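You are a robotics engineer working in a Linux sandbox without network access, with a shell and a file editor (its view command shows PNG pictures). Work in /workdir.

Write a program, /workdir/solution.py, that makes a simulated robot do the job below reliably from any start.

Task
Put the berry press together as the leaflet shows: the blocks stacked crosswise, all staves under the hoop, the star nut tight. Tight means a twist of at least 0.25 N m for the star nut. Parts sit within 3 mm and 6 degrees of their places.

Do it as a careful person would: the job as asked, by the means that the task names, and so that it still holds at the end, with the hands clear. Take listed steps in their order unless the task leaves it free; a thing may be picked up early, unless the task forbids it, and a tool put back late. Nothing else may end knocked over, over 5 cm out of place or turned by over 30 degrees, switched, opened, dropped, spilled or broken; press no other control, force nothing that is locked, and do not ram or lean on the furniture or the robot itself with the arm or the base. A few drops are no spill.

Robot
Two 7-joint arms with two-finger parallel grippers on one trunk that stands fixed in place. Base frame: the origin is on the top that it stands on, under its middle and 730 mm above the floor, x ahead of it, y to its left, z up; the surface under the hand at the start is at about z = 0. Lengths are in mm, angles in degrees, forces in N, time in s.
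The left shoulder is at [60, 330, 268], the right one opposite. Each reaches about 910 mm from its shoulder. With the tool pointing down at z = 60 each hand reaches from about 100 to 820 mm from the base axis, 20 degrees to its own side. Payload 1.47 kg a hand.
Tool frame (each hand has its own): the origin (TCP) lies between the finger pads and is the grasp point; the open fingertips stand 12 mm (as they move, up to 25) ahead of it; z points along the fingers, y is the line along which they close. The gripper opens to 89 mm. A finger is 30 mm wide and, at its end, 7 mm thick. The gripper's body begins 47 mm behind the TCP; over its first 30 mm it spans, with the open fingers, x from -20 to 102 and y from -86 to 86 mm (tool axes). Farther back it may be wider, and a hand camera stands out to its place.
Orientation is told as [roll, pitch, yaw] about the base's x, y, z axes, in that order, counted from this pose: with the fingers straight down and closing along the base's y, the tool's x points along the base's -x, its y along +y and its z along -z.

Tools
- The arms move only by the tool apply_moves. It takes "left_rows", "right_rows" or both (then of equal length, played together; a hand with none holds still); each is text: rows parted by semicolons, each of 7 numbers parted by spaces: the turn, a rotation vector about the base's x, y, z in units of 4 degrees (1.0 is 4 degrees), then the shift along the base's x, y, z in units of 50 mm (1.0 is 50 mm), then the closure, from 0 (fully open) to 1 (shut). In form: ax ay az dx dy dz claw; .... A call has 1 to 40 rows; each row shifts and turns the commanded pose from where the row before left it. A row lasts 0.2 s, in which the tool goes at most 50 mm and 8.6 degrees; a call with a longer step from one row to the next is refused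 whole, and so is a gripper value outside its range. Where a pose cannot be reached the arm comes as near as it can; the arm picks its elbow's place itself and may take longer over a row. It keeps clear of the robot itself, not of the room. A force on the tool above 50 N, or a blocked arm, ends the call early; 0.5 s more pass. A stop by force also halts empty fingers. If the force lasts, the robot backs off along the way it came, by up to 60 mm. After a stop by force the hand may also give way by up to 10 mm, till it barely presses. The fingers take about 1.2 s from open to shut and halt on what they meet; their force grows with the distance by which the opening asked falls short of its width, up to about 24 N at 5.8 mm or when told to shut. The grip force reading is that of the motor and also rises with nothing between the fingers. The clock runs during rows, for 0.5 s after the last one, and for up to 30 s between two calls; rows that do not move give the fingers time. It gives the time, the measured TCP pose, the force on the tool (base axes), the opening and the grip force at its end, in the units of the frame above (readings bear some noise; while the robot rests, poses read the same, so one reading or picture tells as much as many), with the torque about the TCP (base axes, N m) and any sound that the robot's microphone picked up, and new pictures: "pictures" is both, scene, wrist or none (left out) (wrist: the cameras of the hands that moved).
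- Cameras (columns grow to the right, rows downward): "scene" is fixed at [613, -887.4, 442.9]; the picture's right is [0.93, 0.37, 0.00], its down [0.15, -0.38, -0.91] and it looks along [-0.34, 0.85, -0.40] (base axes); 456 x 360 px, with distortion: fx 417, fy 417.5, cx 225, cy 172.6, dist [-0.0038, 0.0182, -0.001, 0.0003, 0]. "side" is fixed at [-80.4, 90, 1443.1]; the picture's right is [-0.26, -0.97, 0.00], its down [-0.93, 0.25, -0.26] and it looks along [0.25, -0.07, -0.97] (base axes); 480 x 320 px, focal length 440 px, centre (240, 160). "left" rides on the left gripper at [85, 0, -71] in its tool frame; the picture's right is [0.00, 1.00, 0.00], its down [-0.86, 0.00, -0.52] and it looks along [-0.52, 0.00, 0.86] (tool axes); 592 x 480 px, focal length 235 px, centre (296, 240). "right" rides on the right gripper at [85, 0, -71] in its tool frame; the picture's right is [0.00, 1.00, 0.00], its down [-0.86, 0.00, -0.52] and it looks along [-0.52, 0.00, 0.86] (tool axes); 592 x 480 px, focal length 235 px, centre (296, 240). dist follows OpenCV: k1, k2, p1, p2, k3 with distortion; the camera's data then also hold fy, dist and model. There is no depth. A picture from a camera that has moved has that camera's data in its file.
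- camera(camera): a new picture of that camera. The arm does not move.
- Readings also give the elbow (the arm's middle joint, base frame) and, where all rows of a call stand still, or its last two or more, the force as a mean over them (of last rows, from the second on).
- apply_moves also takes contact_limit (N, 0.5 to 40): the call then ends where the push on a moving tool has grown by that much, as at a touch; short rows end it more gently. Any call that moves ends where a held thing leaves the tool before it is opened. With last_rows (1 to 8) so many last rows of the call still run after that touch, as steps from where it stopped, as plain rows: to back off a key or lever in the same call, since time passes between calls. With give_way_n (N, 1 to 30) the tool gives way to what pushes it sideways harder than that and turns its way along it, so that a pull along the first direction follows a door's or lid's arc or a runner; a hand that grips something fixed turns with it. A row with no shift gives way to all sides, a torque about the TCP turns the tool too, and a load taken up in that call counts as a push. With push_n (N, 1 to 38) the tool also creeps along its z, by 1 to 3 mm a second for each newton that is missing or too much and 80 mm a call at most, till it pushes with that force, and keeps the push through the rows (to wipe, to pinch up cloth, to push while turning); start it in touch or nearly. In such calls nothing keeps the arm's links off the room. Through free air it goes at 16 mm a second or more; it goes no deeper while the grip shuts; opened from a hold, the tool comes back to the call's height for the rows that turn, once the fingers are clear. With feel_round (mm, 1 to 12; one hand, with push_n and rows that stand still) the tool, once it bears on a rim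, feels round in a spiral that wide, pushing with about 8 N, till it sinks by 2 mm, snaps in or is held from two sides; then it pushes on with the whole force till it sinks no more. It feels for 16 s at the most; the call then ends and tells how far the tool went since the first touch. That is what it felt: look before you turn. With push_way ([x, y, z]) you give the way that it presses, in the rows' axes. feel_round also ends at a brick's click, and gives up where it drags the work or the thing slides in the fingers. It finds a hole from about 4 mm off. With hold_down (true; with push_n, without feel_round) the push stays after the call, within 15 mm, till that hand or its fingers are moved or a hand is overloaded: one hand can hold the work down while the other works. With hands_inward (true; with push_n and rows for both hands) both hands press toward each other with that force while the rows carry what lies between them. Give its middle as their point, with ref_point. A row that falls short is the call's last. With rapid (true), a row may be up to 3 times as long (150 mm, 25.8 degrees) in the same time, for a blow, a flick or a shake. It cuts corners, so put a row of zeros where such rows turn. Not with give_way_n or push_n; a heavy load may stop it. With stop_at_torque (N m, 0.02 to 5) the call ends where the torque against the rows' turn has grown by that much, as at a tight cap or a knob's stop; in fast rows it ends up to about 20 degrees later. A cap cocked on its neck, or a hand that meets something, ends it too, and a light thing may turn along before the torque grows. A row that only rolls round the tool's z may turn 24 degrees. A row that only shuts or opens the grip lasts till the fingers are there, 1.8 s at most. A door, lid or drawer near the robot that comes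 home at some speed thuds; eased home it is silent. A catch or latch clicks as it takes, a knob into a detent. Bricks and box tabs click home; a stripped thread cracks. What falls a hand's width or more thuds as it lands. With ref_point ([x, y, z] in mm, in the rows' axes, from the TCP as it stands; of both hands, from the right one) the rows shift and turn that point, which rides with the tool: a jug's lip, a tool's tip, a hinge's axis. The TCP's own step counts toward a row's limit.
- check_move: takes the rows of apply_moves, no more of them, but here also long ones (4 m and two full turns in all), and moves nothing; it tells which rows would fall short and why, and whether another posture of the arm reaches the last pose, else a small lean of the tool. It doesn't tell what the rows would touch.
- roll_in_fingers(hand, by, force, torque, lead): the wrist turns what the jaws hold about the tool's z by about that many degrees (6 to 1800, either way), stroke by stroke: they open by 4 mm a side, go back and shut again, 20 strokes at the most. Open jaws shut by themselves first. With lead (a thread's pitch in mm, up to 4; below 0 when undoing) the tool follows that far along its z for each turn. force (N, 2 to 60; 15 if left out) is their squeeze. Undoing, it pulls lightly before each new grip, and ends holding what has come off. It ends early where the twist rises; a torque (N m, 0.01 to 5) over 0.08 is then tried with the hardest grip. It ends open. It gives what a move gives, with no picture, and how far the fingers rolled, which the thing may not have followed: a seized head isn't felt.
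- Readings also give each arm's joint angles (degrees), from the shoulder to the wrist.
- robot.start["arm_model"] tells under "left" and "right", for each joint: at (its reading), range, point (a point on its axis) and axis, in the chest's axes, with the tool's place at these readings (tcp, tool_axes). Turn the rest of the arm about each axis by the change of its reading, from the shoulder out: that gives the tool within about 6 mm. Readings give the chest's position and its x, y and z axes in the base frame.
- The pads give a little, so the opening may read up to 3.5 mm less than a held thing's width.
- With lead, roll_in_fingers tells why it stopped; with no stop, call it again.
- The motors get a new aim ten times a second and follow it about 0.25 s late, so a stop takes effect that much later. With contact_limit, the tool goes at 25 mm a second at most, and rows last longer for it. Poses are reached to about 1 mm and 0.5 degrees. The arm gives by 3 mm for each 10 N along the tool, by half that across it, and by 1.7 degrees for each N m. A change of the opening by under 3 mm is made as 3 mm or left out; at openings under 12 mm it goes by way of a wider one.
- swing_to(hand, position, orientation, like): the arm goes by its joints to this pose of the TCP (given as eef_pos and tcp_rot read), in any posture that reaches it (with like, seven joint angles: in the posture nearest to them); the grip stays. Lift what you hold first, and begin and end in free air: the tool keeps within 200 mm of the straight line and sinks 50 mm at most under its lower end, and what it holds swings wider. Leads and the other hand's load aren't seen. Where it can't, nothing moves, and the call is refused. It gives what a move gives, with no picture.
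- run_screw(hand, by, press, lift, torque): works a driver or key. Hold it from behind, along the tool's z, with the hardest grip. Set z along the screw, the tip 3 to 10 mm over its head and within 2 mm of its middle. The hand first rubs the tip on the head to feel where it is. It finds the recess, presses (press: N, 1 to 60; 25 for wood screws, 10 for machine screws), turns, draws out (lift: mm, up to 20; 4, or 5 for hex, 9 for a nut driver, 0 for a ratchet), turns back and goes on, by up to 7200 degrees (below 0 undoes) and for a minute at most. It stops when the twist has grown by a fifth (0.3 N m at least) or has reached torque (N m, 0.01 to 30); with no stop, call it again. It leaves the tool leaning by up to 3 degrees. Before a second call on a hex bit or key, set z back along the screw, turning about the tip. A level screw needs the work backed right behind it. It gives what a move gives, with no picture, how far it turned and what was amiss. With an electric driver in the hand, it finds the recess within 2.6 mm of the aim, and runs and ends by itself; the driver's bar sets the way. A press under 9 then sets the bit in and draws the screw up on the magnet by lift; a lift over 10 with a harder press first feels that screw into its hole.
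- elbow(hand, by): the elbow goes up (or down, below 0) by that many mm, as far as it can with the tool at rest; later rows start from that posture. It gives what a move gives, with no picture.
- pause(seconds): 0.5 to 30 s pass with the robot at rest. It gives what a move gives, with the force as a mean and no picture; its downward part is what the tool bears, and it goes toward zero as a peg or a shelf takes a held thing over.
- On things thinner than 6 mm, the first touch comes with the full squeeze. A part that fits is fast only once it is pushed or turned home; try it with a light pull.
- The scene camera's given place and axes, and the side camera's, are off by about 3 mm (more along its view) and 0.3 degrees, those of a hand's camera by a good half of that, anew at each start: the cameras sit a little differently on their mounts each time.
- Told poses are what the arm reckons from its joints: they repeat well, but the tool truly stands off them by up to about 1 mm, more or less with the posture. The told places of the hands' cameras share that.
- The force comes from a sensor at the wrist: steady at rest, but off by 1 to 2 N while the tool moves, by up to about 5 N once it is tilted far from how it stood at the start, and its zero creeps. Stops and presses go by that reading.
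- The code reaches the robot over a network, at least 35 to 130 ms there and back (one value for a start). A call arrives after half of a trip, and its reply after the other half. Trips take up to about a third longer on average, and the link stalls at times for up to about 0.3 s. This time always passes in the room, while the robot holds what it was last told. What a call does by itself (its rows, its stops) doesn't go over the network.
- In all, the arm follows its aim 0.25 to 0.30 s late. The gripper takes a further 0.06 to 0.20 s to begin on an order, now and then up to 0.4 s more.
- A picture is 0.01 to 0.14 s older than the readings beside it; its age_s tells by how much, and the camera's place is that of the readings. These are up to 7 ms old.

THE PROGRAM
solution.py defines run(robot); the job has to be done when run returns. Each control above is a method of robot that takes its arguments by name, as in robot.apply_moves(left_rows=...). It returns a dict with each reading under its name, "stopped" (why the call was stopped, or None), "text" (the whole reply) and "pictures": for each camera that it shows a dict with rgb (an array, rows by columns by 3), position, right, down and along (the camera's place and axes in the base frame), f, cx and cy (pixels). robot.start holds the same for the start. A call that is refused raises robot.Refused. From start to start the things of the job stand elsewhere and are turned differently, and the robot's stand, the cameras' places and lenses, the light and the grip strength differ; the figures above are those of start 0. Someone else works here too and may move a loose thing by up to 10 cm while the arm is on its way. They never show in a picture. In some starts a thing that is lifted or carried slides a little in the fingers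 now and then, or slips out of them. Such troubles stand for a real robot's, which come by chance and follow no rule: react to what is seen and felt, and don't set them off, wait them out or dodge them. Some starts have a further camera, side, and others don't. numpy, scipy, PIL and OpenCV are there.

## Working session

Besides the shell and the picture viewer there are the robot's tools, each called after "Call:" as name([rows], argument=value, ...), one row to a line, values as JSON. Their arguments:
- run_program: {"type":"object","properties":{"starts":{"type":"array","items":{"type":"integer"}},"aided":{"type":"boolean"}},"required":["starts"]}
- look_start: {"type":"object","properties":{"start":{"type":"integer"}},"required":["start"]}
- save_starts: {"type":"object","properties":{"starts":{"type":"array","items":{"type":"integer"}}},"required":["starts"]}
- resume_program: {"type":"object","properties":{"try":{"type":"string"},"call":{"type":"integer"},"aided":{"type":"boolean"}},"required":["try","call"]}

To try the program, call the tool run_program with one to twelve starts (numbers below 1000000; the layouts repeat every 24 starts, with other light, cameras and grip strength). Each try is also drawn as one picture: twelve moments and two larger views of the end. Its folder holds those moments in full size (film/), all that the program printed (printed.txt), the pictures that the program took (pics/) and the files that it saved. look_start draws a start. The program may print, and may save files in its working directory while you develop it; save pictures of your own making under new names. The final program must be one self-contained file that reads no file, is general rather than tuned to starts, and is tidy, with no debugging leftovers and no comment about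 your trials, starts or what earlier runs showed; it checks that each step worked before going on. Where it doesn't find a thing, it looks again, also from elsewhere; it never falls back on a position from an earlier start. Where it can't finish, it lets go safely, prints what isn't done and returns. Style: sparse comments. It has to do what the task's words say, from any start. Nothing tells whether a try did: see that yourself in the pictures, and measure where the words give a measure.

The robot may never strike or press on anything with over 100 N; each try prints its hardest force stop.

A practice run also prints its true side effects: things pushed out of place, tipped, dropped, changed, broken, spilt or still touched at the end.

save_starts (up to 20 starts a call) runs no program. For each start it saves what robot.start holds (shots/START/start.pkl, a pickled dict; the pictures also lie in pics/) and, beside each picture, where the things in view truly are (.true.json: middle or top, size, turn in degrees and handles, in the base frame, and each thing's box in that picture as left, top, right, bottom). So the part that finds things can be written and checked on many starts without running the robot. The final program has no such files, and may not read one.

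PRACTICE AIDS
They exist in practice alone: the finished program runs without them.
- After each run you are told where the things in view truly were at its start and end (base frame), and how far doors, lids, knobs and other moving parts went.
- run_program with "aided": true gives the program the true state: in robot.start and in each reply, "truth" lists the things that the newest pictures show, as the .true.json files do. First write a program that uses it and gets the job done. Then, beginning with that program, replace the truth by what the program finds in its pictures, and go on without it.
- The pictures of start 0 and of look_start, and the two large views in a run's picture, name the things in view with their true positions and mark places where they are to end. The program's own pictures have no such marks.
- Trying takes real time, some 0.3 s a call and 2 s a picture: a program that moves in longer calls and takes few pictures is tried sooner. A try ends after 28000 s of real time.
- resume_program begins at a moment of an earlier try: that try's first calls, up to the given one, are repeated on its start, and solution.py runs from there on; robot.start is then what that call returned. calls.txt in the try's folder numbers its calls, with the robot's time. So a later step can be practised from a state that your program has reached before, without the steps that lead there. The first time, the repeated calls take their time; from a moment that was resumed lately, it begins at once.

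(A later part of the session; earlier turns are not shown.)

```bash
cd /workdir && wc -l src/*.py && cat src/a_base.py src/b_arm.py
```

```text
  109 src/a_base.py
  189 src/b_arm.py
  195 src/c_shapes.py
  293 src/d_vision.py
  246 src/e_search.py
  388 src/f_plan.py
   99 src/g_scene.py
   69 src/h_pilot.py
  243 src/i_watch.py
  280 src/j_job.py
 2111 total
"""Assembles the berry press as its leaflet shows, guided by the hand cameras and the wrist force."""
import collections
import contextlib
import functools
import itertools

import cv2
import numpy as np
from scipy.spatial import cKDTree
from scipy.spatial.transform import Rotation

HANDS = ('left', 'right')
EX, EY, EZ = np.eye(3)
DOWN = np.diag([-1.0, 1.0, -1.0])


class Trouble(Exception):
    """A step did not work out."""


class Lost(Trouble):
    """Things are not where, or as, they were thought to be."""

    def __init__(self, things):
        super().__init__('could not make out or take hold of: ' + (', '.join(thing.shape.name for thing in things) or 'a part'))
        self.things = things


# ---------------------------------------------------------------- geometry

def vec(*values):
    return np.array(values, float)


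def norm(v):
    return np.linalg.norm(v, axis=-1)


def unit(v):
    return v / (norm(v)[..., None] + 1e-12)


def turn(axis, degrees):
    return Rotation.from_rotvec(unit(np.asarray(axis, float)) * np.radians(degrees)).as_matrix()


def rotvec(R):
    return Rotation.from_matrix(R).as_rotvec(degrees=True)


def from_rotvec(degrees):
    return Rotation.from_rotvec(degrees, degrees=True).as_matrix()


def angle(a, b):
    return np.degrees(np.arccos(np.clip(unit(a) @ unit(b), -1, 1)))


def heading(v):
    return np.degrees(np.arctan2(v[1], v[0]))


def polar(radius, degrees, z=0.0):
    a = np.radians(degrees)
    return np.stack(np.broadcast_arrays(radius * np.cos(a), radius * np.sin(a), z), -1)


class Pose:
    def __init__(self, t=(0, 0, 0), R=np.eye(3)):
        self.t = np.array(t, float)
        self.R = np.array(R, float)

    def __call__(self, points):
        return np.asarray(points, float) @ self.R.T + self.t

    def __matmul__(self, other):
        return Pose(self(other.t), self.R @ other.R)

    def local(self, points):
        return (np.asarray(points, float) - self.t) @ self.R

    def inv(self):
        return Pose(-self.t @ self.R, self.R.T)

    def shifted(self, by):
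        return Pose(self.t + by, self.R)

    def turned(self, R, about):
        return Pose(about + R @ (self.t - about), R @ self.R)

    def toward(self, other, share):
        step = from_rotvec(rotvec(other.R @ self.R.T) * share)
        return Pose(self.t + (other.t - self.t) * share, step @ self.R)

    def gap(self, other):
        return norm(other.t - self.t), norm(rotvec(other.R @ self.R.T))


def flat(x, y, z, yaw=0.0):
    return Pose((x, y, z), turn(EZ, yaw))


def hand_down(yaw, pitch=0.0):
    return turn(EZ, yaw) @ turn(EY, pitch) @ DOWN


def box_distance(points, half):
    d = np.abs(points) - half
    return norm(np.maximum(d, 0)) + np.minimum(d.max(-1), 0)
# ---------------------------------------------------------------- arms

FULL_OPENING = 89.0
LINK_RADIUS, SELF_GAP = 55.0, 58.0
SPHERE = np.concatenate([polar(np.cos(a), np.arange(0, 360, 24), np.sin(a)) for a in np.linspace(-1.2, 1.2, 7)])
CAMERA = vec(85, 0, -71)


def reach(opening):
    """How far the fingertips stand ahead of the TCP."""
    return np.sqrt(55.0 ** 2 - (opening / 2 - 9) ** 2) - 30


def hand_at(tip, R, opening):
    return Pose(tip - R[:, 2] * reach(opening), R)


class Chain:
    """Kinematics of one arm, for many postures at once."""

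    def __init__(self, start, name):
        model = start['arm_model'][name]
        chest = Pose(start['chest position'], np.transpose(start['chest axes']))
        self.home = vec(*model['at'])
        self.limits = np.array(model['range'], float)
        self.points = chest(model['point'])
        self.axes = unit(np.array(model['axis'], float) @ chest.R.T)
        self.skew = np.cross(np.eye(3), self.axes[:, None, :])
        self.tool = Pose(chest(model['tcp']), Rotation.from_matrix(chest.R @ np.transpose(model['tool_axes'])).as_matrix())

    def forward(self, joints):
        a = np.radians(joints - self.home)[..., None, None]
        turns = np.eye(3) + np.sin(a) * self.skew + (1 - np.cos(a)) * (self.skew @ self.skew)
        R, t = np.tile(np.eye(3), (len(joints), 1, 1)), np.zeros((len(joints), 3))
        points, axes = np.empty((2, len(joints), 7, 3))
        for i in range(7):
            points[:, i], axes[:, i] = R @ self.points[i] + t, R @ self.axes[i]
            R = R @ turns[:, i]
            t = points[:, i] - R @ self.points[i]
        return R @ self.tool.t + t, R @ self.tool.R, points, axes

    def pose(self, joints):
        t, R, _, _ = self.forward(joints[None])
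        return Pose(t[0], R[0])

    def solve(self, poses, seed=None):
        """Elbow-up postures for these tool poses, and whether each is reached."""
        goal_t, goal_R = np.array([p.t for p in poses]), np.array([p.R for p in poses])
        if seed is None:
            joints = np.tile(vec(0, -10, 0, 115, 0, 70, 0), (len(poses), 1))
            for i, wanted in ((0, goal_t - 200 * goal_R[:, :, 2] - self.points[0]), (6, goal_R[:, :, 0] + 0.5 * goal_R[:, :, 2])):
                t, R, _, axes = self.forward(joints)
                now = R[:, :, 0] if i else t - self.points[0]
                joints[:, i] += np.sign(axes[:, i, 2]) * (heading(wanted.T) - heading(now.T))
                joints[:, i] = (joints[:, i] + 180) % 360 - 180
        else:
            joints = np.broadcast_to(seed, (len(poses), 7)).astype(float)
        for step in range(40):
            t, R, points, axes = self.forward(joints)
            error = np.c_[(goal_t - t) / 300, np.radians(rotvec(goal_R @ R.transpose(0, 2, 1)))]
            J = np.concatenate([np.cross(axes, t[:, None] - points) / 300, axes], 2)
            J[:, 6] *= (np.abs(joints[:, 6:]) < 170) | (joints[:, 6:] * np.sum(J[:, 6] * error, 1, keepdims=True) < 0)
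            inverse = J @ np.linalg.inv(J.transpose(0, 2, 1) @ J + 3e-4 * np.eye(6))
            change = np.degrees(inverse @ error[..., None])
            if seed is None and step < 25:
                wish = -joints * vec(0, 0, 0.5, 0, 0.1, 0, 0)
                change += (np.eye(7) - inverse @ J.transpose(0, 2, 1)) @ wish[..., None]
            size = np.abs(change).max(1)
            joints += change[..., 0] * np.minimum(1, 20 / (size + 1e-9))
            joints = np.clip(joints, self.limits[:, 0] + 4, self.limits[:, 1] - 4)
            if size.max() < 0.02:
                break
        return joints, norm(error) < 0.004


def links(points):
    """Middles of the balls that fill an arm, from the shoulder out."""
    joints = points[:, [1, 2, 3, 5, 6]]
    return np.concatenate([np.linspace(joints[:, k], joints[:, k + 1], n, axis=1) for k, n in enumerate((8, 2, 9, 3))], 1)


class Arm:
    def __init__(self, robot, name):
        self.robot, self.name = robot, name
        self.side = 1 if name == 'left' else -1
        self.chain, self.mount = Chain(robot.start, name), Mount()
        self.claw, self.width = 0.0, 0.0
        self.load = self.hold = self.taken = None
        self.shunned = []
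        self.home = Pose((270, 470 * self.side, 350), hand_down(-80 * self.side))
        self.home_joints = self.chain.solve([self.home])[0][0]
        balls = links(self.chain.forward(self.home_joints[None])[2])[0]
        balls = np.r_[balls, balls[:1] - np.outer((40, 80, 120), EZ)]
        self.home_skin = np.r_[(balls[:, None] + (LINK_RADIUS + SELF_GAP) * SPHERE).reshape(-1, 3),
                               self.home(hand_corners(FULL_OPENING).reshape(-1, 3))]
        self.read(robot.start)
        self.aim = self.pose

    def read(self, reply):
        def value(key):
            return np.array(reply[f'{self.name}_{key}'], float)

        self.pose = Pose(value('eef_pos'), Rotation.from_euler('xyz', value('tcp_rot'), degrees=True).as_matrix() @ DOWN)
        self.joints, self.opening = value('joint angles'), float(value('opening'))
        self.force, self.stopped = value('wrist_force'), reply.get('stopped')
        if self.load:
            self.load.pose = self.pose @ self.hold
        return reply

    @property
    def carried(self):
        return self.hold(self.load.shape.skin) if self.load else np.empty((0, 3))

    @property
    def empty(self):
        return self.opening < self.width - 5

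    @contextlib.contextmanager
    def trying(self, hand):
        """A hand pose that leads to trouble is not planned again."""
        try:
            yield
        except Trouble:
            if not (self.load and self.empty):
                self.shunned.append(hand)
            raise

    def rows(self, poses):
        steps = [np.r_[rotvec(b.R @ a.R.T) / 4, (b.t - a.t) / 50, self.claw] for a, b in zip(poses, poses[1:])]
        return {f'{self.name}_rows': ';'.join(' '.join(f'{v:.5f}' for v in step) for step in steps)}

    def move(self, *path, pace=30.0, rest=0, **options):
        """Goes straight through these poses, at so many mm a row; true if nothing stopped the arm."""
        poses = [self.aim]
        for goal, step in zip(path, np.broadcast_to(pace, len(path))):
            start = poses[-1]
            distance, degrees = start.gap(goal)
            count = int(max(1, np.ceil(distance / step), np.ceil(degrees / min(8, 1 + step / 4))))
            poses += [start.toward(goal, (k + 1) / count) for k in range(count)]
        poses += poses[-1:] * rest
        for first in range(0, len(poses) - 1, 40):
            part = poses[first:first + 41]
            self.read(self.robot.apply_moves(**self.rows(part), **options))
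            self.aim = self.pose if 'push_n' in options else part[-1]
            if self.stopped:
                passed = [a.toward(b, share) for a, b in zip(part, part[1:]) for share in np.linspace(0, 1, 11)]
                self.aim = min(passed, key=lambda pose: sum(pose.gap(self.pose)))
                return False
        return True

    def shift(self, by, **options):
        return self.move(self.aim.shifted(by), **options)

    def go(self, *path, **options):
        """A move through free air that has to arrive."""
        if not self.move(*path, **options) or max(self.pose.gap(path[-1])) > 3:
            raise Trouble(f'the {self.name} hand did not get through')

    def reaches(self, *path):
        return 'every row is in reach' in self.robot.check_move(**self.rows([self.aim, *path]))['text']

    def set_opening(self, opening):
        """The fingers go there with the next move."""
        self.claw = float(np.clip(1 - opening / FULL_OPENING, 0, 1))

    def grip(self, opening):
        self.set_opening(opening)
        self.move(rest=1)

    def swing(self, pose, joints):
        angles = Rotation.from_matrix(pose.R @ DOWN).as_euler('xyz', degrees=True)
        try:
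            self.read(self.robot.swing_to(hand=self.name, position=pose.t.tolist(), orientation=angles.tolist(), like=joints.tolist()))
        except self.robot.Refused:
            return False
        self.aim = pose
        if self.stopped or max(self.pose.gap(pose)) > 4:
            self.aim = self.pose
            raise Trouble(f'the {self.name} arm was stopped on its way')
        return True

    def roll(self, by, **options):
        self.read(self.robot.roll_in_fingers(hand=self.name, by=by, force=20, **options))
        self.aim = self.pose
        self.set_opening(self.opening)

    def look(self):
        picture = self.robot.camera(camera=self.name)['pictures'][self.name]
        return View(picture, self.mount, self.pose, self.opening)
```

```bash
cd /workdir && cat src/c_shapes.py src/d_vision.py
```

```text
# ---------------------------------------------------------------- shapes

MAT, MAT_HALF = 8.0, vec(163.5, 419)
SLOT_RADIUS, SLOT_FLOOR, RING_TOP, SPINDLE_TOP = 64.0, 28.2, 43.0, 125.3
NUT_HEIGHT = 47.0


class Shape:
    """A thing's edges (to see it), skin points (to keep clear of it) and inner boxes (which hide others)."""

    def __init__(self, name, count=1, hues=None, convincing=0.5):
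        self.name, self.count, self.hues, self.convincing = name, count, hues, convincing
        self.points, self.tangents, self.skin = np.empty((3, 0, 3))
        self.faces, self.solids = np.empty((2, 0, 2, 3))
        self.smooth = np.empty(0, bool)

    def line(self, start, end, faces, step, smooth=False):
        length = norm(end - start)
        count = max(4 if length > 10 else 1, round(length / step))
        self.points = np.r_[self.points, start + np.outer((np.arange(count) + 0.5) / count, end - start)]
        self.tangents = np.r_[self.tangents, [unit(end - start)] * count]
        self.faces = np.r_[self.faces, [faces] * count]
        self.smooth = np.r_[self.smooth, [smooth] * count]

    def wall(self, corners, low, high, step=5.0):
        """A round wall, which shows an edge only where it turns away from the eye."""
        outward = unit(np.cross(np.roll(corners, -1, 0) - corners, EZ))
        for corner, faces in zip(corners, zip(np.roll(outward, 1, 0), outward)):
            self.line(corner + low * EZ, corner + high * EZ, faces, step, smooth=True)
        return self

    def outline(self, corners, z, step=6.0, up=EZ, closed=True):
        """A level edge that runs with the material on its left."""
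        corners = corners + z * EZ
        for a, b in list(zip(corners, np.roll(corners, -1, 0)))[:None if closed else -1]:
            outward = unit(np.cross(b - a, EZ))
            self.line(a, b, (up, outward), step)
        return self

    def pad(self, corners, low, high, step=4.0):
        """Skin on the walls and the top of a convex prism."""
        middle = corners.mean(0)
        rim = np.concatenate([np.linspace(a, b, int(norm(b - a) / step) + 1, endpoint=False)
                              for a, b in zip(corners, np.roll(corners, -1, 0))])
        walls = [rim + z * EZ for z in np.linspace(low, high, int((high - low) / step / 1.5) + 2)]
        rings = np.linspace(0, 1, int(norm(rim - middle).min() / step / 2) + 1, endpoint=False)
        top = [middle + share * (rim[::2] - middle) + high * EZ for share in rings]
        self.skin = np.concatenate([self.skin, *walls, *top])
        return self

    def rings(self, radii, z):
        self.skin = np.concatenate([self.skin] + [circle(radius, step=4) + z * EZ for radius in radii])
        return self

    def solid(self, half_x, half_y, low, high, x=0.0, y=0.0):
        self.solids = np.r_[self.solids, [[(x, y, (low + high) / 2), (half_x, half_y, (high - low) / 2)]]]
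        return self

    def middle(self):
        return (self.skin.min(0) + self.skin.max(0)) / 2

    def radius(self):
        return norm(self.skin - self.middle).max()

    def core(self):
        """Points a little under the skin."""
        inside = self.middle + np.clip(self.skin - self.middle, -self.inset, self.inset)
        return inside[::1 + len(inside) // 300]

    def inset(self):
        return np.maximum(np.ptp(self.skin, axis=0) / 2 - 3, 0)

    def box(self, size, step=7.0, skin_step=4.0, rounding=0.6):
        self.half = vec(*size) / 2
        x, y, z = self.half - rounding
        corners = oblong(x, y)
        self.outline(corners, z, step).outline(corners, -z, step, up=-EZ)
        for corner in corners:
            self.line(corner - z * EZ, corner + z * EZ, np.diag(np.sign(corner))[:2], step)
        x, y, z = self.half
        return self.pad(oblong(x, y), -z, z, skin_step).solid(x, y, -z, z)


def oblong(x, y):
    return vec((x, y, 0), (-x, y, 0), (-x, -y, 0), (x, -y, 0))


def circle(radius, first=0.0, last=360.0, step=5.0):
    count = max(12, int(np.radians(abs(last - first)) * radius / step))
    return polar(radius, np.linspace(first, last, count, endpoint=abs(last - first) < 360))


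def make_press():
    press = Shape('base', convincing=0.3)
    press.outline(circle(79.1, step=8), RING_TOP, 8).outline(polar(54.2, np.arange(360, 0, -18)), RING_TOP, 9)
    for k in range(10):
        slot = flat(0, 0, 0, 36 * k)(oblong(6.35, 15.9)[::-1] + SLOT_RADIUS * EX)
        press.outline(slot, RING_TOP, 7)
    press.outline(circle(97.2, -168, 168, 8), 41.2, 8, closed=False)
    press.outline(circle(91.7, 168, -168, 8), 41.2, 8, closed=False)
    for side in (-1, 1):
        wall = oblong(12, 2) + vec(-109, 15.5 * side, 0)
        press.outline(wall, 41.2, 4).pad(wall, 25, 42)
    press.wall(circle(4.9), 50, SPINDLE_TOP - 2, 8).outline(circle(4.8), SPINDLE_TOP).pad(circle(5), SLOT_FLOOR, SPINDLE_TOP)
    press.pad(circle(97), 10, SLOT_FLOOR).rings((54, 62, 70, 79, 92, 97), RING_TOP).rings((54, 97), 36)
    return press.solid(68, 68, 15, SLOT_FLOOR)


def make_plate():
    arc = circle(50.7, 1, 179)
    notch = vec((-14.9, 0.7, 0), (-5.7, 12.15, 0), (5.7, 12.15, 0), (14.9, 0.7, 0))
    outline = np.r_[arc, notch]
    return Shape('half plate', 2, convincing=0.46).outline(outline, 16).outline(outline, 0, 7, up=-EZ).pad(arc, 0, 16).solid(32, 12, 0, 16, y=25)


def make_nut():
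    angles = np.arange(0, 360, 7.5)
    lobes = polar(22.9 + 1.83 * np.cos(np.radians(6 * angles)), angles)
    nut = Shape('star nut', convincing=0.35).outline(lobes, 46).outline(lobes, 30.5, up=-EZ).outline(circle(13, step=4), 0, up=-EZ)
    nut.wall(circle(13, step=4), 1, 21, 4).wall(polar(24.6, np.arange(0, 360, 60)), 32, 45, 4)
    return nut.pad(lobes, 28, NUT_HEIGHT).pad(circle(13), 0, 28).solid(15, 15, 28, NUT_HEIGHT)


def make_rack():
    rack = Shape('rack', 2, convincing=0.42).box((270, 32, 20), 10, rounding=0)
    for k in range(-2, 3):
        rack.outline(oblong(16.5, 6.7)[::-1] + 54 * k * EX, 10, 8)
    return rack


PRESS, PLATE, NUT, RACK = make_press(), make_plate(), make_nut(), make_rack()
STRAINER = Shape('strainer').outline(circle(52), 3).outline(circle(10.6, step=3), 19).outline(circle(6.1)[::-1], 19)
STRAINER.pad(circle(52), 0, 3).pad(circle(10.6), 3, 19).solid(36, 36, 0, 3)
DISC = Shape('thrust disc').outline(circle(29, step=3), 10).outline(circle(29, step=4), 0, up=-EZ)
DISC.outline(circle(8)[::-1], 10).pad(circle(29), 0, 10).solid(20, 20, 0, 10)
HOOP = Shape('hoop').outline(circle(77.6), 18).outline(circle(56.5)[::-1], 18).outline(circle(77.6, step=8), 0, 8, up=-EZ)
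HOOP.rings([77.6], 0).rings([77.6], 9).rings((56.5, 67, 77.6), 18)
BLOCK = Shape('block', 4, (4, 35)).box((74, 22, 26), 6)
STAVE = Shape('stave', 10, (22, 80), 0.53).box((31, 12, 100), 6, rounding=0.75)
BOARD = Shape('leaflet', convincing=0.42).box((420, 305, 4), 12, 10, 0).solid(210, 150, -80, 1)
BOARD_SLOPE = 60.0
UNDERLAY = Shape('mat', convincing=0.3).outline(oblong(*MAT_HALF), MAT, 15)
UNDERLAY.skin = Shape('rim').outline(oblong(*MAT_HALF), MAT, 4).points



def make_stand():
    """The robot's camera mast and the feet of its arms."""
    stand = Shape('stand').pad(circle(46), 0, 55).pad(oblong(74, 26) - 6 * EX, 60, 105, 6).pad(circle(30) - 30 * EX, 100, 300, 8)
    for y in (-330, 330):
        stand.pad(circle(64) + (60, y, 0), 0, 13).pad(circle(52) + (60, y, 0), 13, 150, 6)
        stand.pad(circle(64) + (60, y, 0), 150, 330, 8).solid(42, 42, 14, 300, 60, y)
    return stand.solid(32, 32, 0, 85).solid(74, 26, 85, 104, -6)


STAND = make_stand()


class Thing:
    def __init__(self, shape, pose, score=0.0):
        self.shape, self.pose, self.score = shape, pose, score
        self.seat, self.moves, self.level = None, 0, False

    @property
    def skin(self):
        return self.pose(self.shape.skin)

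    @property
    def middle(self):
        return self.pose(self.shape.middle)


def hand_boxes(opening):
    """Middles and half sizes of the boxes that enclose the gripper; the first four are the fingers."""
    gap, tip = opening / 2, reach(opening)
    spans = [((-15, side * gap, tip - back), (15, side * (gap + thick), tip - front))
             for front, back, thick in ((0, 10, 7), (10, 40, 12)) for side in (-1, 1)]
    spans += [((-15, side * min(gap, 20), -60), (15, side * (gap + thick), tip - front))
              for front, thick in ((40, 24), (55, 41)) for side in (-1, 1)]
    spans += [((-20, -53, -72), (26, 53, -47)), ((-28, -53, -85), (30, 53, -72)), ((-38, -53, -160), (38, 53, -85)),
              ((-58, -18, -115), (-35, 18, -80)), ((70, -15, -98), (104, 15, -60)), ((35, -8, -125), (85, 8, -85))]
    spans = np.array(spans, float)
    return spans.mean(1), np.abs(spans[:, 1] - spans[:, 0]) / 2


CORNERS = np.array(list(itertools.product((-1, 1), repeat=3)), float)


def hand_corners(opening):
    middles, halves = hand_boxes(opening)
    return middles[:, None] + halves[:, None] * CORNERS
# ---------------------------------------------------------------- vision

BINS = 12
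NOISE = 4.0


class Mount:
    """How a hand camera sits, against the place that is told for it."""

    SPREAD = vec(1.5, 1.5, 2.5, 0.2, 0.2, 0.2)

    def __init__(self):
        self.error, self.white = np.zeros(6), np.ones(3)

    @property
    def pose(self):
        return Pose(self.error[:3], from_rotvec(self.error[3:]))


class View:
    def __init__(self, picture, mount, tool, opening):
        self.told = Pose(picture['position'], np.c_[picture['right'], picture['down'], picture['along']])
        self.f, self.centre = picture['f'], vec(picture['cx'], picture['cy']) - 0.5
        self.mount, self.tool = mount, tool
        self.rgb = np.ascontiguousarray(picture['rgb'])
        self.free = np.pad(np.ones(np.subtract(self.rgb.shape[:2], 10), bool), 5)
        self.mask(*tool(hand_corners(opening)[:10]))

    @property
    def pose(self):
        return self.told @ self.mount.pose

    def project(self, points):
        p = self.pose.local(points)
        return self.centre + self.f * p[..., :2] / np.maximum(p[..., 2:], 1)

    def shows(self, points):
        u, v = np.clip(self.project(points).round(), 0, vec(*self.free.shape[::-1]) - 1).astype(int).T
        return self.free[v, u] & (norm(self.pose.t - points) < 600)

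    def colours(self, points):
        u, v = self.project(points).round().astype(int).T
        return self.image[v, u]

    def rays(self, pixels):
        return np.c_[(pixels - self.centre) / self.f, np.ones(len(pixels))] @ self.pose.R.T

    def mask(self, *bodies):
        """Leaves out what these convex bodies hide."""
        covered = np.zeros(self.free.shape, np.uint8)
        for points in bodies:
            cv2.fillConvexPoly(covered, cv2.convexHull(self.project(points).round().astype(np.int32)), 1)
        self.free &= cv2.dilate(covered, np.ones((5, 5), np.uint8)) == 0

    def image(self):
        return cv2.GaussianBlur(self.rgb.astype(np.float32), (0, 0), 0.6)

    def edges(self):
        """For each direction, how much an edge is at or near each pixel."""
        image = cv2.GaussianBlur(self.image, (0, 0), 0.6)
        gx, gy = (cv2.Scharr(image, cv2.CV_32F, k, 1 - k, scale=1 / 32) for k in (1, 0))
        xx, yy, xy = (cv2.GaussianBlur(v[..., 0] + v[..., 1] + v[..., 2], (0, 0), 0.6) for v in (gx * gx, gy * gy, gx * gy))
        across, power = np.arctan2(2 * xy, xx - yy) / 2, np.hypot(2 * xy, xx - yy)
        v, u = np.indices(power.shape, np.float32)
        du, dv = np.cos(across), np.sin(across)
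        ridge = power / (power + NOISE ** 2)
        for side in (-1, 1):
            ridge *= power >= cv2.remap(power, u + side * du, v + side * dv, cv2.INTER_LINEAR)
        ridge, across = (255 * ridge).astype(np.uint8), (np.degrees(across) % 180).astype(np.uint8)
        maps = []
        for k in range(BINS):
            agreement = 255 * np.sin(np.radians(np.arange(256) + 0.5) - k * np.pi / BINS) ** 16
            thin = cv2.multiply(ridge, cv2.LUT(across, agreement.astype(np.uint8)), scale=1 / 255)
            for share in (0.95, 0.7, 0.5):
                thin = np.maximum(thin, cv2.convertScaleAbs(cv2.dilate(thin, np.ones((3, 3), np.uint8)), alpha=share))
            maps.append(thin)
        return np.array(maps)

    def segments(self):
        """Straight edges, each as the rays through its two ends."""
        found = [cv2.createLineSegmentDetector(quant=1.2).detect(self.rgb[..., k].copy())[0] for k in (0, 1)]
        ends = np.concatenate([f.reshape(-1, 2, 2) for f in found if f is not None] + [np.empty((0, 2, 2))])
        u, v = ends.mean(1).astype(int).T
        ends = ends[(norm(ends[:, 0] - ends[:, 1]) > 18) & self.free[v, u]]
        twin = np.triu(np.abs(ends[:, None] - ends).max((2, 3)) < 2.5, 1).any(0)
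        return self.rays(ends[~twin].reshape(-1, 2)).reshape(-1, 2, 3)


def support(views, points, tangents, faces=None, smooth=None):
    """Edge evidence for these edge elements, summed over the views, and the number of views that show each."""
    total, seen = np.zeros((2, len(points)), np.float32)
    points, tangents = points.astype(np.float32), tangents.astype(np.float32)
    for view in views:
        camera = view.pose
        R, ray = camera.R.astype(np.float32), points - camera.t.astype(np.float32)
        x, y, z = (ray @ R).T
        z = np.maximum(z, 1)
        u, v = x / z * view.f + np.float32(view.centre[0] + 0.5), y / z * view.f + np.float32(view.centre[1] + 0.5)
        rows, columns = view.free.shape
        i = np.flatnonzero((u > 0) & (u < columns) & (v > 0) & (v < rows) & (z < 520))
        i = i[view.free[v[i].astype(int), u[i].astype(int)]]
        if faces is not None:
            first, second = np.einsum('nkj,nj->kn', faces[i], ray[i]) < 0
            i = i[np.where(smooth[i], first ^ second, first | second)]
        a, b, c = (tangents[i] @ R).T
        direction = np.arctan2(b - y[i] / z[i] * c, a - x[i] / z[i] * c)
        total[i] += view.edges[np.rint(direction * (BINS / np.pi)).astype(int) % BINS, v[i].astype(int), u[i].astype(int)]
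        seen[i] += 1
    return total / 255, seen


def rough_scores(views, shape, t, R, stride=1):
    pick = slice(None, None, stride)
    scores = []
    for k in range(0, len(t), 2000):
        back = R[k:k + 2000].transpose(0, 2, 1).astype(np.float32)
        points, tangents = shape.points[pick] @ back + t[k:k + 2000, None], shape.tangents[pick] @ back
        faces = shape.faces[pick].reshape(-1, 3).astype(np.float32) @ back
        smooth = np.tile(shape.smooth[pick], len(back))
        total, seen = support(views, points.reshape(-1, 3), tangents.reshape(-1, 3), faces.reshape(-1, 2, 3), smooth)
        size = points.shape[1]
        scores.append(total.reshape(-1, size).sum(1) / (seen.reshape(-1, size).sum(1) + size / 4))
    return np.concatenate(scores) if scores else np.empty(0)


def hidden(eyes, points, things):
    """Which of the points the things hide from the eye that goes with each."""
    result = np.zeros(len(points), bool)
    for thing in things:
        start, way = thing.pose.local(points), (eyes - points) @ thing.pose.R
        way = np.where(np.abs(way) < 1e-6, 1e-6, way)
        for middle, half in thing.shape.solids:
            a, b = (middle - half - start) / way, (middle + half - start) / way
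            near, far = np.minimum(a, b).max(1), np.maximum(a, b).min(1)
            result |= (near < far) & (far > 0.01) & (near < 1)
    return result


def around(thing, others):
    return [o for o in others if o is not thing and norm(o.pose.t - thing.pose.t) < 220 + o.shape.radius]


class Match:
    """A thing's edge points that the views should show, and the picture edges found next to them."""

    def __init__(self, thing, views, others=()):
        self.thing, self.views = thing, views
        shape, pose = thing.shape, thing.pose
        points, faces = pose(shape.points), shape.faces @ pose.R.T
        self.cameras = [view.pose for view in views]
        chosen = []
        for k, (view, camera) in enumerate(zip(views, self.cameras)):
            facing = np.einsum('nkj,nj->nk', faces, unit(camera.t - points))
            ok = view.shows(points) & np.where(shape.smooth, facing.prod(1) < 0, facing.max(1) > 0.05)
            ok &= np.abs(np.sum(unit(camera.t - points) * (shape.tangents @ pose.R.T), 1)) < 0.96
            chosen.append(np.c_[np.full(ok.sum(), k), np.flatnonzero(ok)])
        self.view, self.index = np.concatenate(chosen).T
        eyes = np.array([camera.t for camera in self.cameras])
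        clear = ~hidden(eyes[self.view], points[self.index], around(thing, others))
        self.view, self.index = self.view[clear], self.index[clear]

    def measure(self, span):
        """Seeks the edges up to span pixels off; sets their offsets, weights and pull on the points."""
        shape, pose = self.thing.shape, self.thing.pose
        R = np.array([camera.R for camera in self.cameras])[self.view]
        f = vec(*(view.f for view in self.views))[self.view, None]
        self.points = pose(shape.points[self.index])
        self.local = p = np.einsum('nj,njk->nk', self.points - np.array([c.t for c in self.cameras])[self.view], R)
        t = np.einsum('nj,njk->nk', shape.tangents[self.index] @ pose.R.T, R)
        xy = p[:, :2] / p[:, 2:]
        along = unit(t[:, :2] - xy * t[:, 2:])
        across = along[:, ::-1] * (-1, 1)
        self.local_pull = np.c_[across, -np.sum(across * xy, 1)] * f / p[:, 2:]
        self.pull = np.einsum('njk,nk->nj', R, self.local_pull)
        steps = np.arange(-int(2 * span) - 4, int(2 * span) + 5) / 2
        spots = f * xy + np.array([view.centre for view in self.views])[self.view]
        grid = spots[:, None, None] + vec(-1.5, 0, 1.5)[:, None, None] * along[:, None, None] + steps[:, None] * across[:, None, None]
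        grid = grid.astype(np.float32)
        patch = np.empty((len(p), 3, len(steps), 3), np.float32)
        for k in np.unique(self.view):
            mine = self.view == k
            strip = cv2.remap(self.views[k].image, grid[mine].reshape(mine.sum(), -1, 2), None, cv2.INTER_LINEAR)
            patch[mine] = strip.reshape(mine.sum(), 3, -1, 3)
        profile = patch.mean(1)
        slope = np.sum(((profile[:, 3:] - profile[:, :-3]) / 1.5) ** 2, 2)
        drift = np.sum(((patch[:, 2] - patch[:, 0]) / 3) ** 2, 2)[:, 2:-3]
        before, peak, after = slope[:, :-2], slope[:, 1:-1], slope[:, 2:]
        offsets = steps[2:-3] + 0.25 + 0.25 * np.clip((after - before) / (2 * peak - before - after + 1e-6), -1, 1)
        quality = peak / (peak + 4 * drift + NOISE ** 2) * ((peak >= before) & (peak > after))
        liking = quality * (peak + 1) ** 0.1 / (1 + (offsets / (0.6 * span)) ** 2)
        best = np.arange(len(p)), liking.argmax(1)
        self.offset, self.quality = offsets[best], quality[best]
        self.weight = self.quality / (1 + (self.offset / (0.4 * span)) ** 2) ** (1 if span > 2.5 else 2)
        self.closeness = (quality / (1 + (offsets / 1.1) ** 4)).max(1)
        return self

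    def jacobian(self):
        return np.c_[self.pull, np.radians(np.cross(self.points - self.thing.pose.t, self.pull))]

    @property
    def score(self):
        return self.closeness.sum() / (len(self.closeness) + 15)

    def score_across(self, axis):
        """The score of those edges that a shift across this axis would move."""
        weights = 1 - (unit(self.pull) @ axis) ** 2
        return weights @ self.closeness / (weights.sum() + 1)

    @property
    def coverage(self):
        return len(self.index) / np.sum(~self.thing.shape.smooth)


ANY = vec(20, 20, 20, 20, 20, 20)
LEVEL = vec(20, 20, 5, 0.01, 0.01, 20)
SLIDING = vec(3, 3, 0.01, 0.01, 0.01, 1)
EDGE_SPREAD = 1.0


def fit(thing, views, others=(), spread=ANY, spans=(6, 6, 4, 4, 3, 2, 2), axes=np.eye(3)):
    """Moves the thing onto its edges, as far as the spread (mm and degrees about the axes) lets it."""
    origin, frame = thing.pose, np.kron(np.eye(2), axes)
    prior = frame @ np.diag(spread ** -2.0) @ frame.T
    for k, span in enumerate(spans):
        if k % 3 == 0:
            match = Match(thing, views, others)
        if len(match.index) < 10:
            break
        J, weight = match.measure(span).jacobian(), match.weight / EDGE_SPREAD ** 2
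        moved = np.r_[thing.pose.t - origin.t, rotvec(thing.pose.R @ origin.R.T)]
        step = np.linalg.solve(J.T * weight @ J + prior + 0.02 * np.eye(6), J.T * weight @ match.offset - prior @ moved)
        thing.pose = Pose(thing.pose.t + step[:3], from_rotvec(step[3:]) @ thing.pose.R)
    return rate(thing, views, others)


def rate(thing, views, others=()):
    match = Match(thing, views, others)
    thing.score = match.measure(2).score * tint(thing, views, others) if len(match.index) else 0.0
    return match


def tint(thing, views, others):
    """The share of the thing's inside that has its hue in the pictures."""
    if thing.shape.hues is None:
        return 1.0
    points, eyes, places, colours = thing.pose(thing.shape.core[::7]), [], [], []
    for view in views:
        shown = points[view.shows(points)]
        eyes.append(np.broadcast_to(view.pose.t, shown.shape))
        places.append(shown)
        colours.append(view.colours(shown) / view.mount.white)
    r, g, b = np.concatenate(colours)[~hidden(np.concatenate(eyes), np.concatenate(places), around(thing, others))].T
    hue = np.degrees(np.arctan2(g - b, r - g))
    right = (hue > thing.shape.hues[0]) & (hue < thing.shape.hues[1]) & (r - b > 0.07 * (r + g + b))
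    return min(1.0, right.sum() / (0.9 * len(right) + 1))


def calibrate(things, views, others, spreads):
    """Fits the things and the cameras' mounts together."""
    mounts = list({id(view.mount): view.mount for view in views}.values())
    owner = np.array([mounts.index(view.mount) for view in views])
    prior = np.concatenate([Mount.SPREAD] * len(mounts) + spreads) ** -2.0
    for span in (5, 4, 3, 3, 2, 2, 2):
        H, g = np.diag(prior), np.zeros(len(prior))
        g[:6 * len(mounts)] = -prior[:6 * len(mounts)] * np.concatenate([m.error for m in mounts])
        for k, thing in enumerate(things, len(mounts)):
            match = Match(thing, views, others)
            if not len(match.index):
                continue
            J = np.zeros((len(match.index), len(prior)))
            J[:, 6 * k:6 * k + 6] = match.measure(span).jacobian()
            camera = -np.c_[match.local_pull, np.radians(np.cross(match.local, match.local_pull))]
            for m in range(len(mounts)):
                J[:, 6 * m:6 * m + 6] = camera * (owner[match.view] == m)[:, None]
            H += J.T * match.weight @ J
            g += J.T * match.weight @ match.offset
        steps = np.linalg.solve(H, g).reshape(-1, 6)
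        for mount, step in zip(mounts, steps):
            mount.error += step
        for thing, step in zip(things, steps[len(mounts):]):
            thing.pose = Pose(thing.pose.t + step[:3], from_rotvec(step[3:]) @ thing.pose.R)


def balance(views, mat):
    """Takes the grey mat as each camera's white."""
    points = mat.pose(vec(*itertools.product(range(-140, 141, 20), range(-400, 401, 20), [MAT])))
    for mount in {view.mount for view in views}:
        colours = np.concatenate([view.colours(points[view.shows(points)]) for view in views if view.mount is mount]) + 1
        shares = colours / colours.mean(1, keepdims=True)
        mount.white = np.median(shares[np.ptp(shares, axis=1) < 0.35], 0)
```

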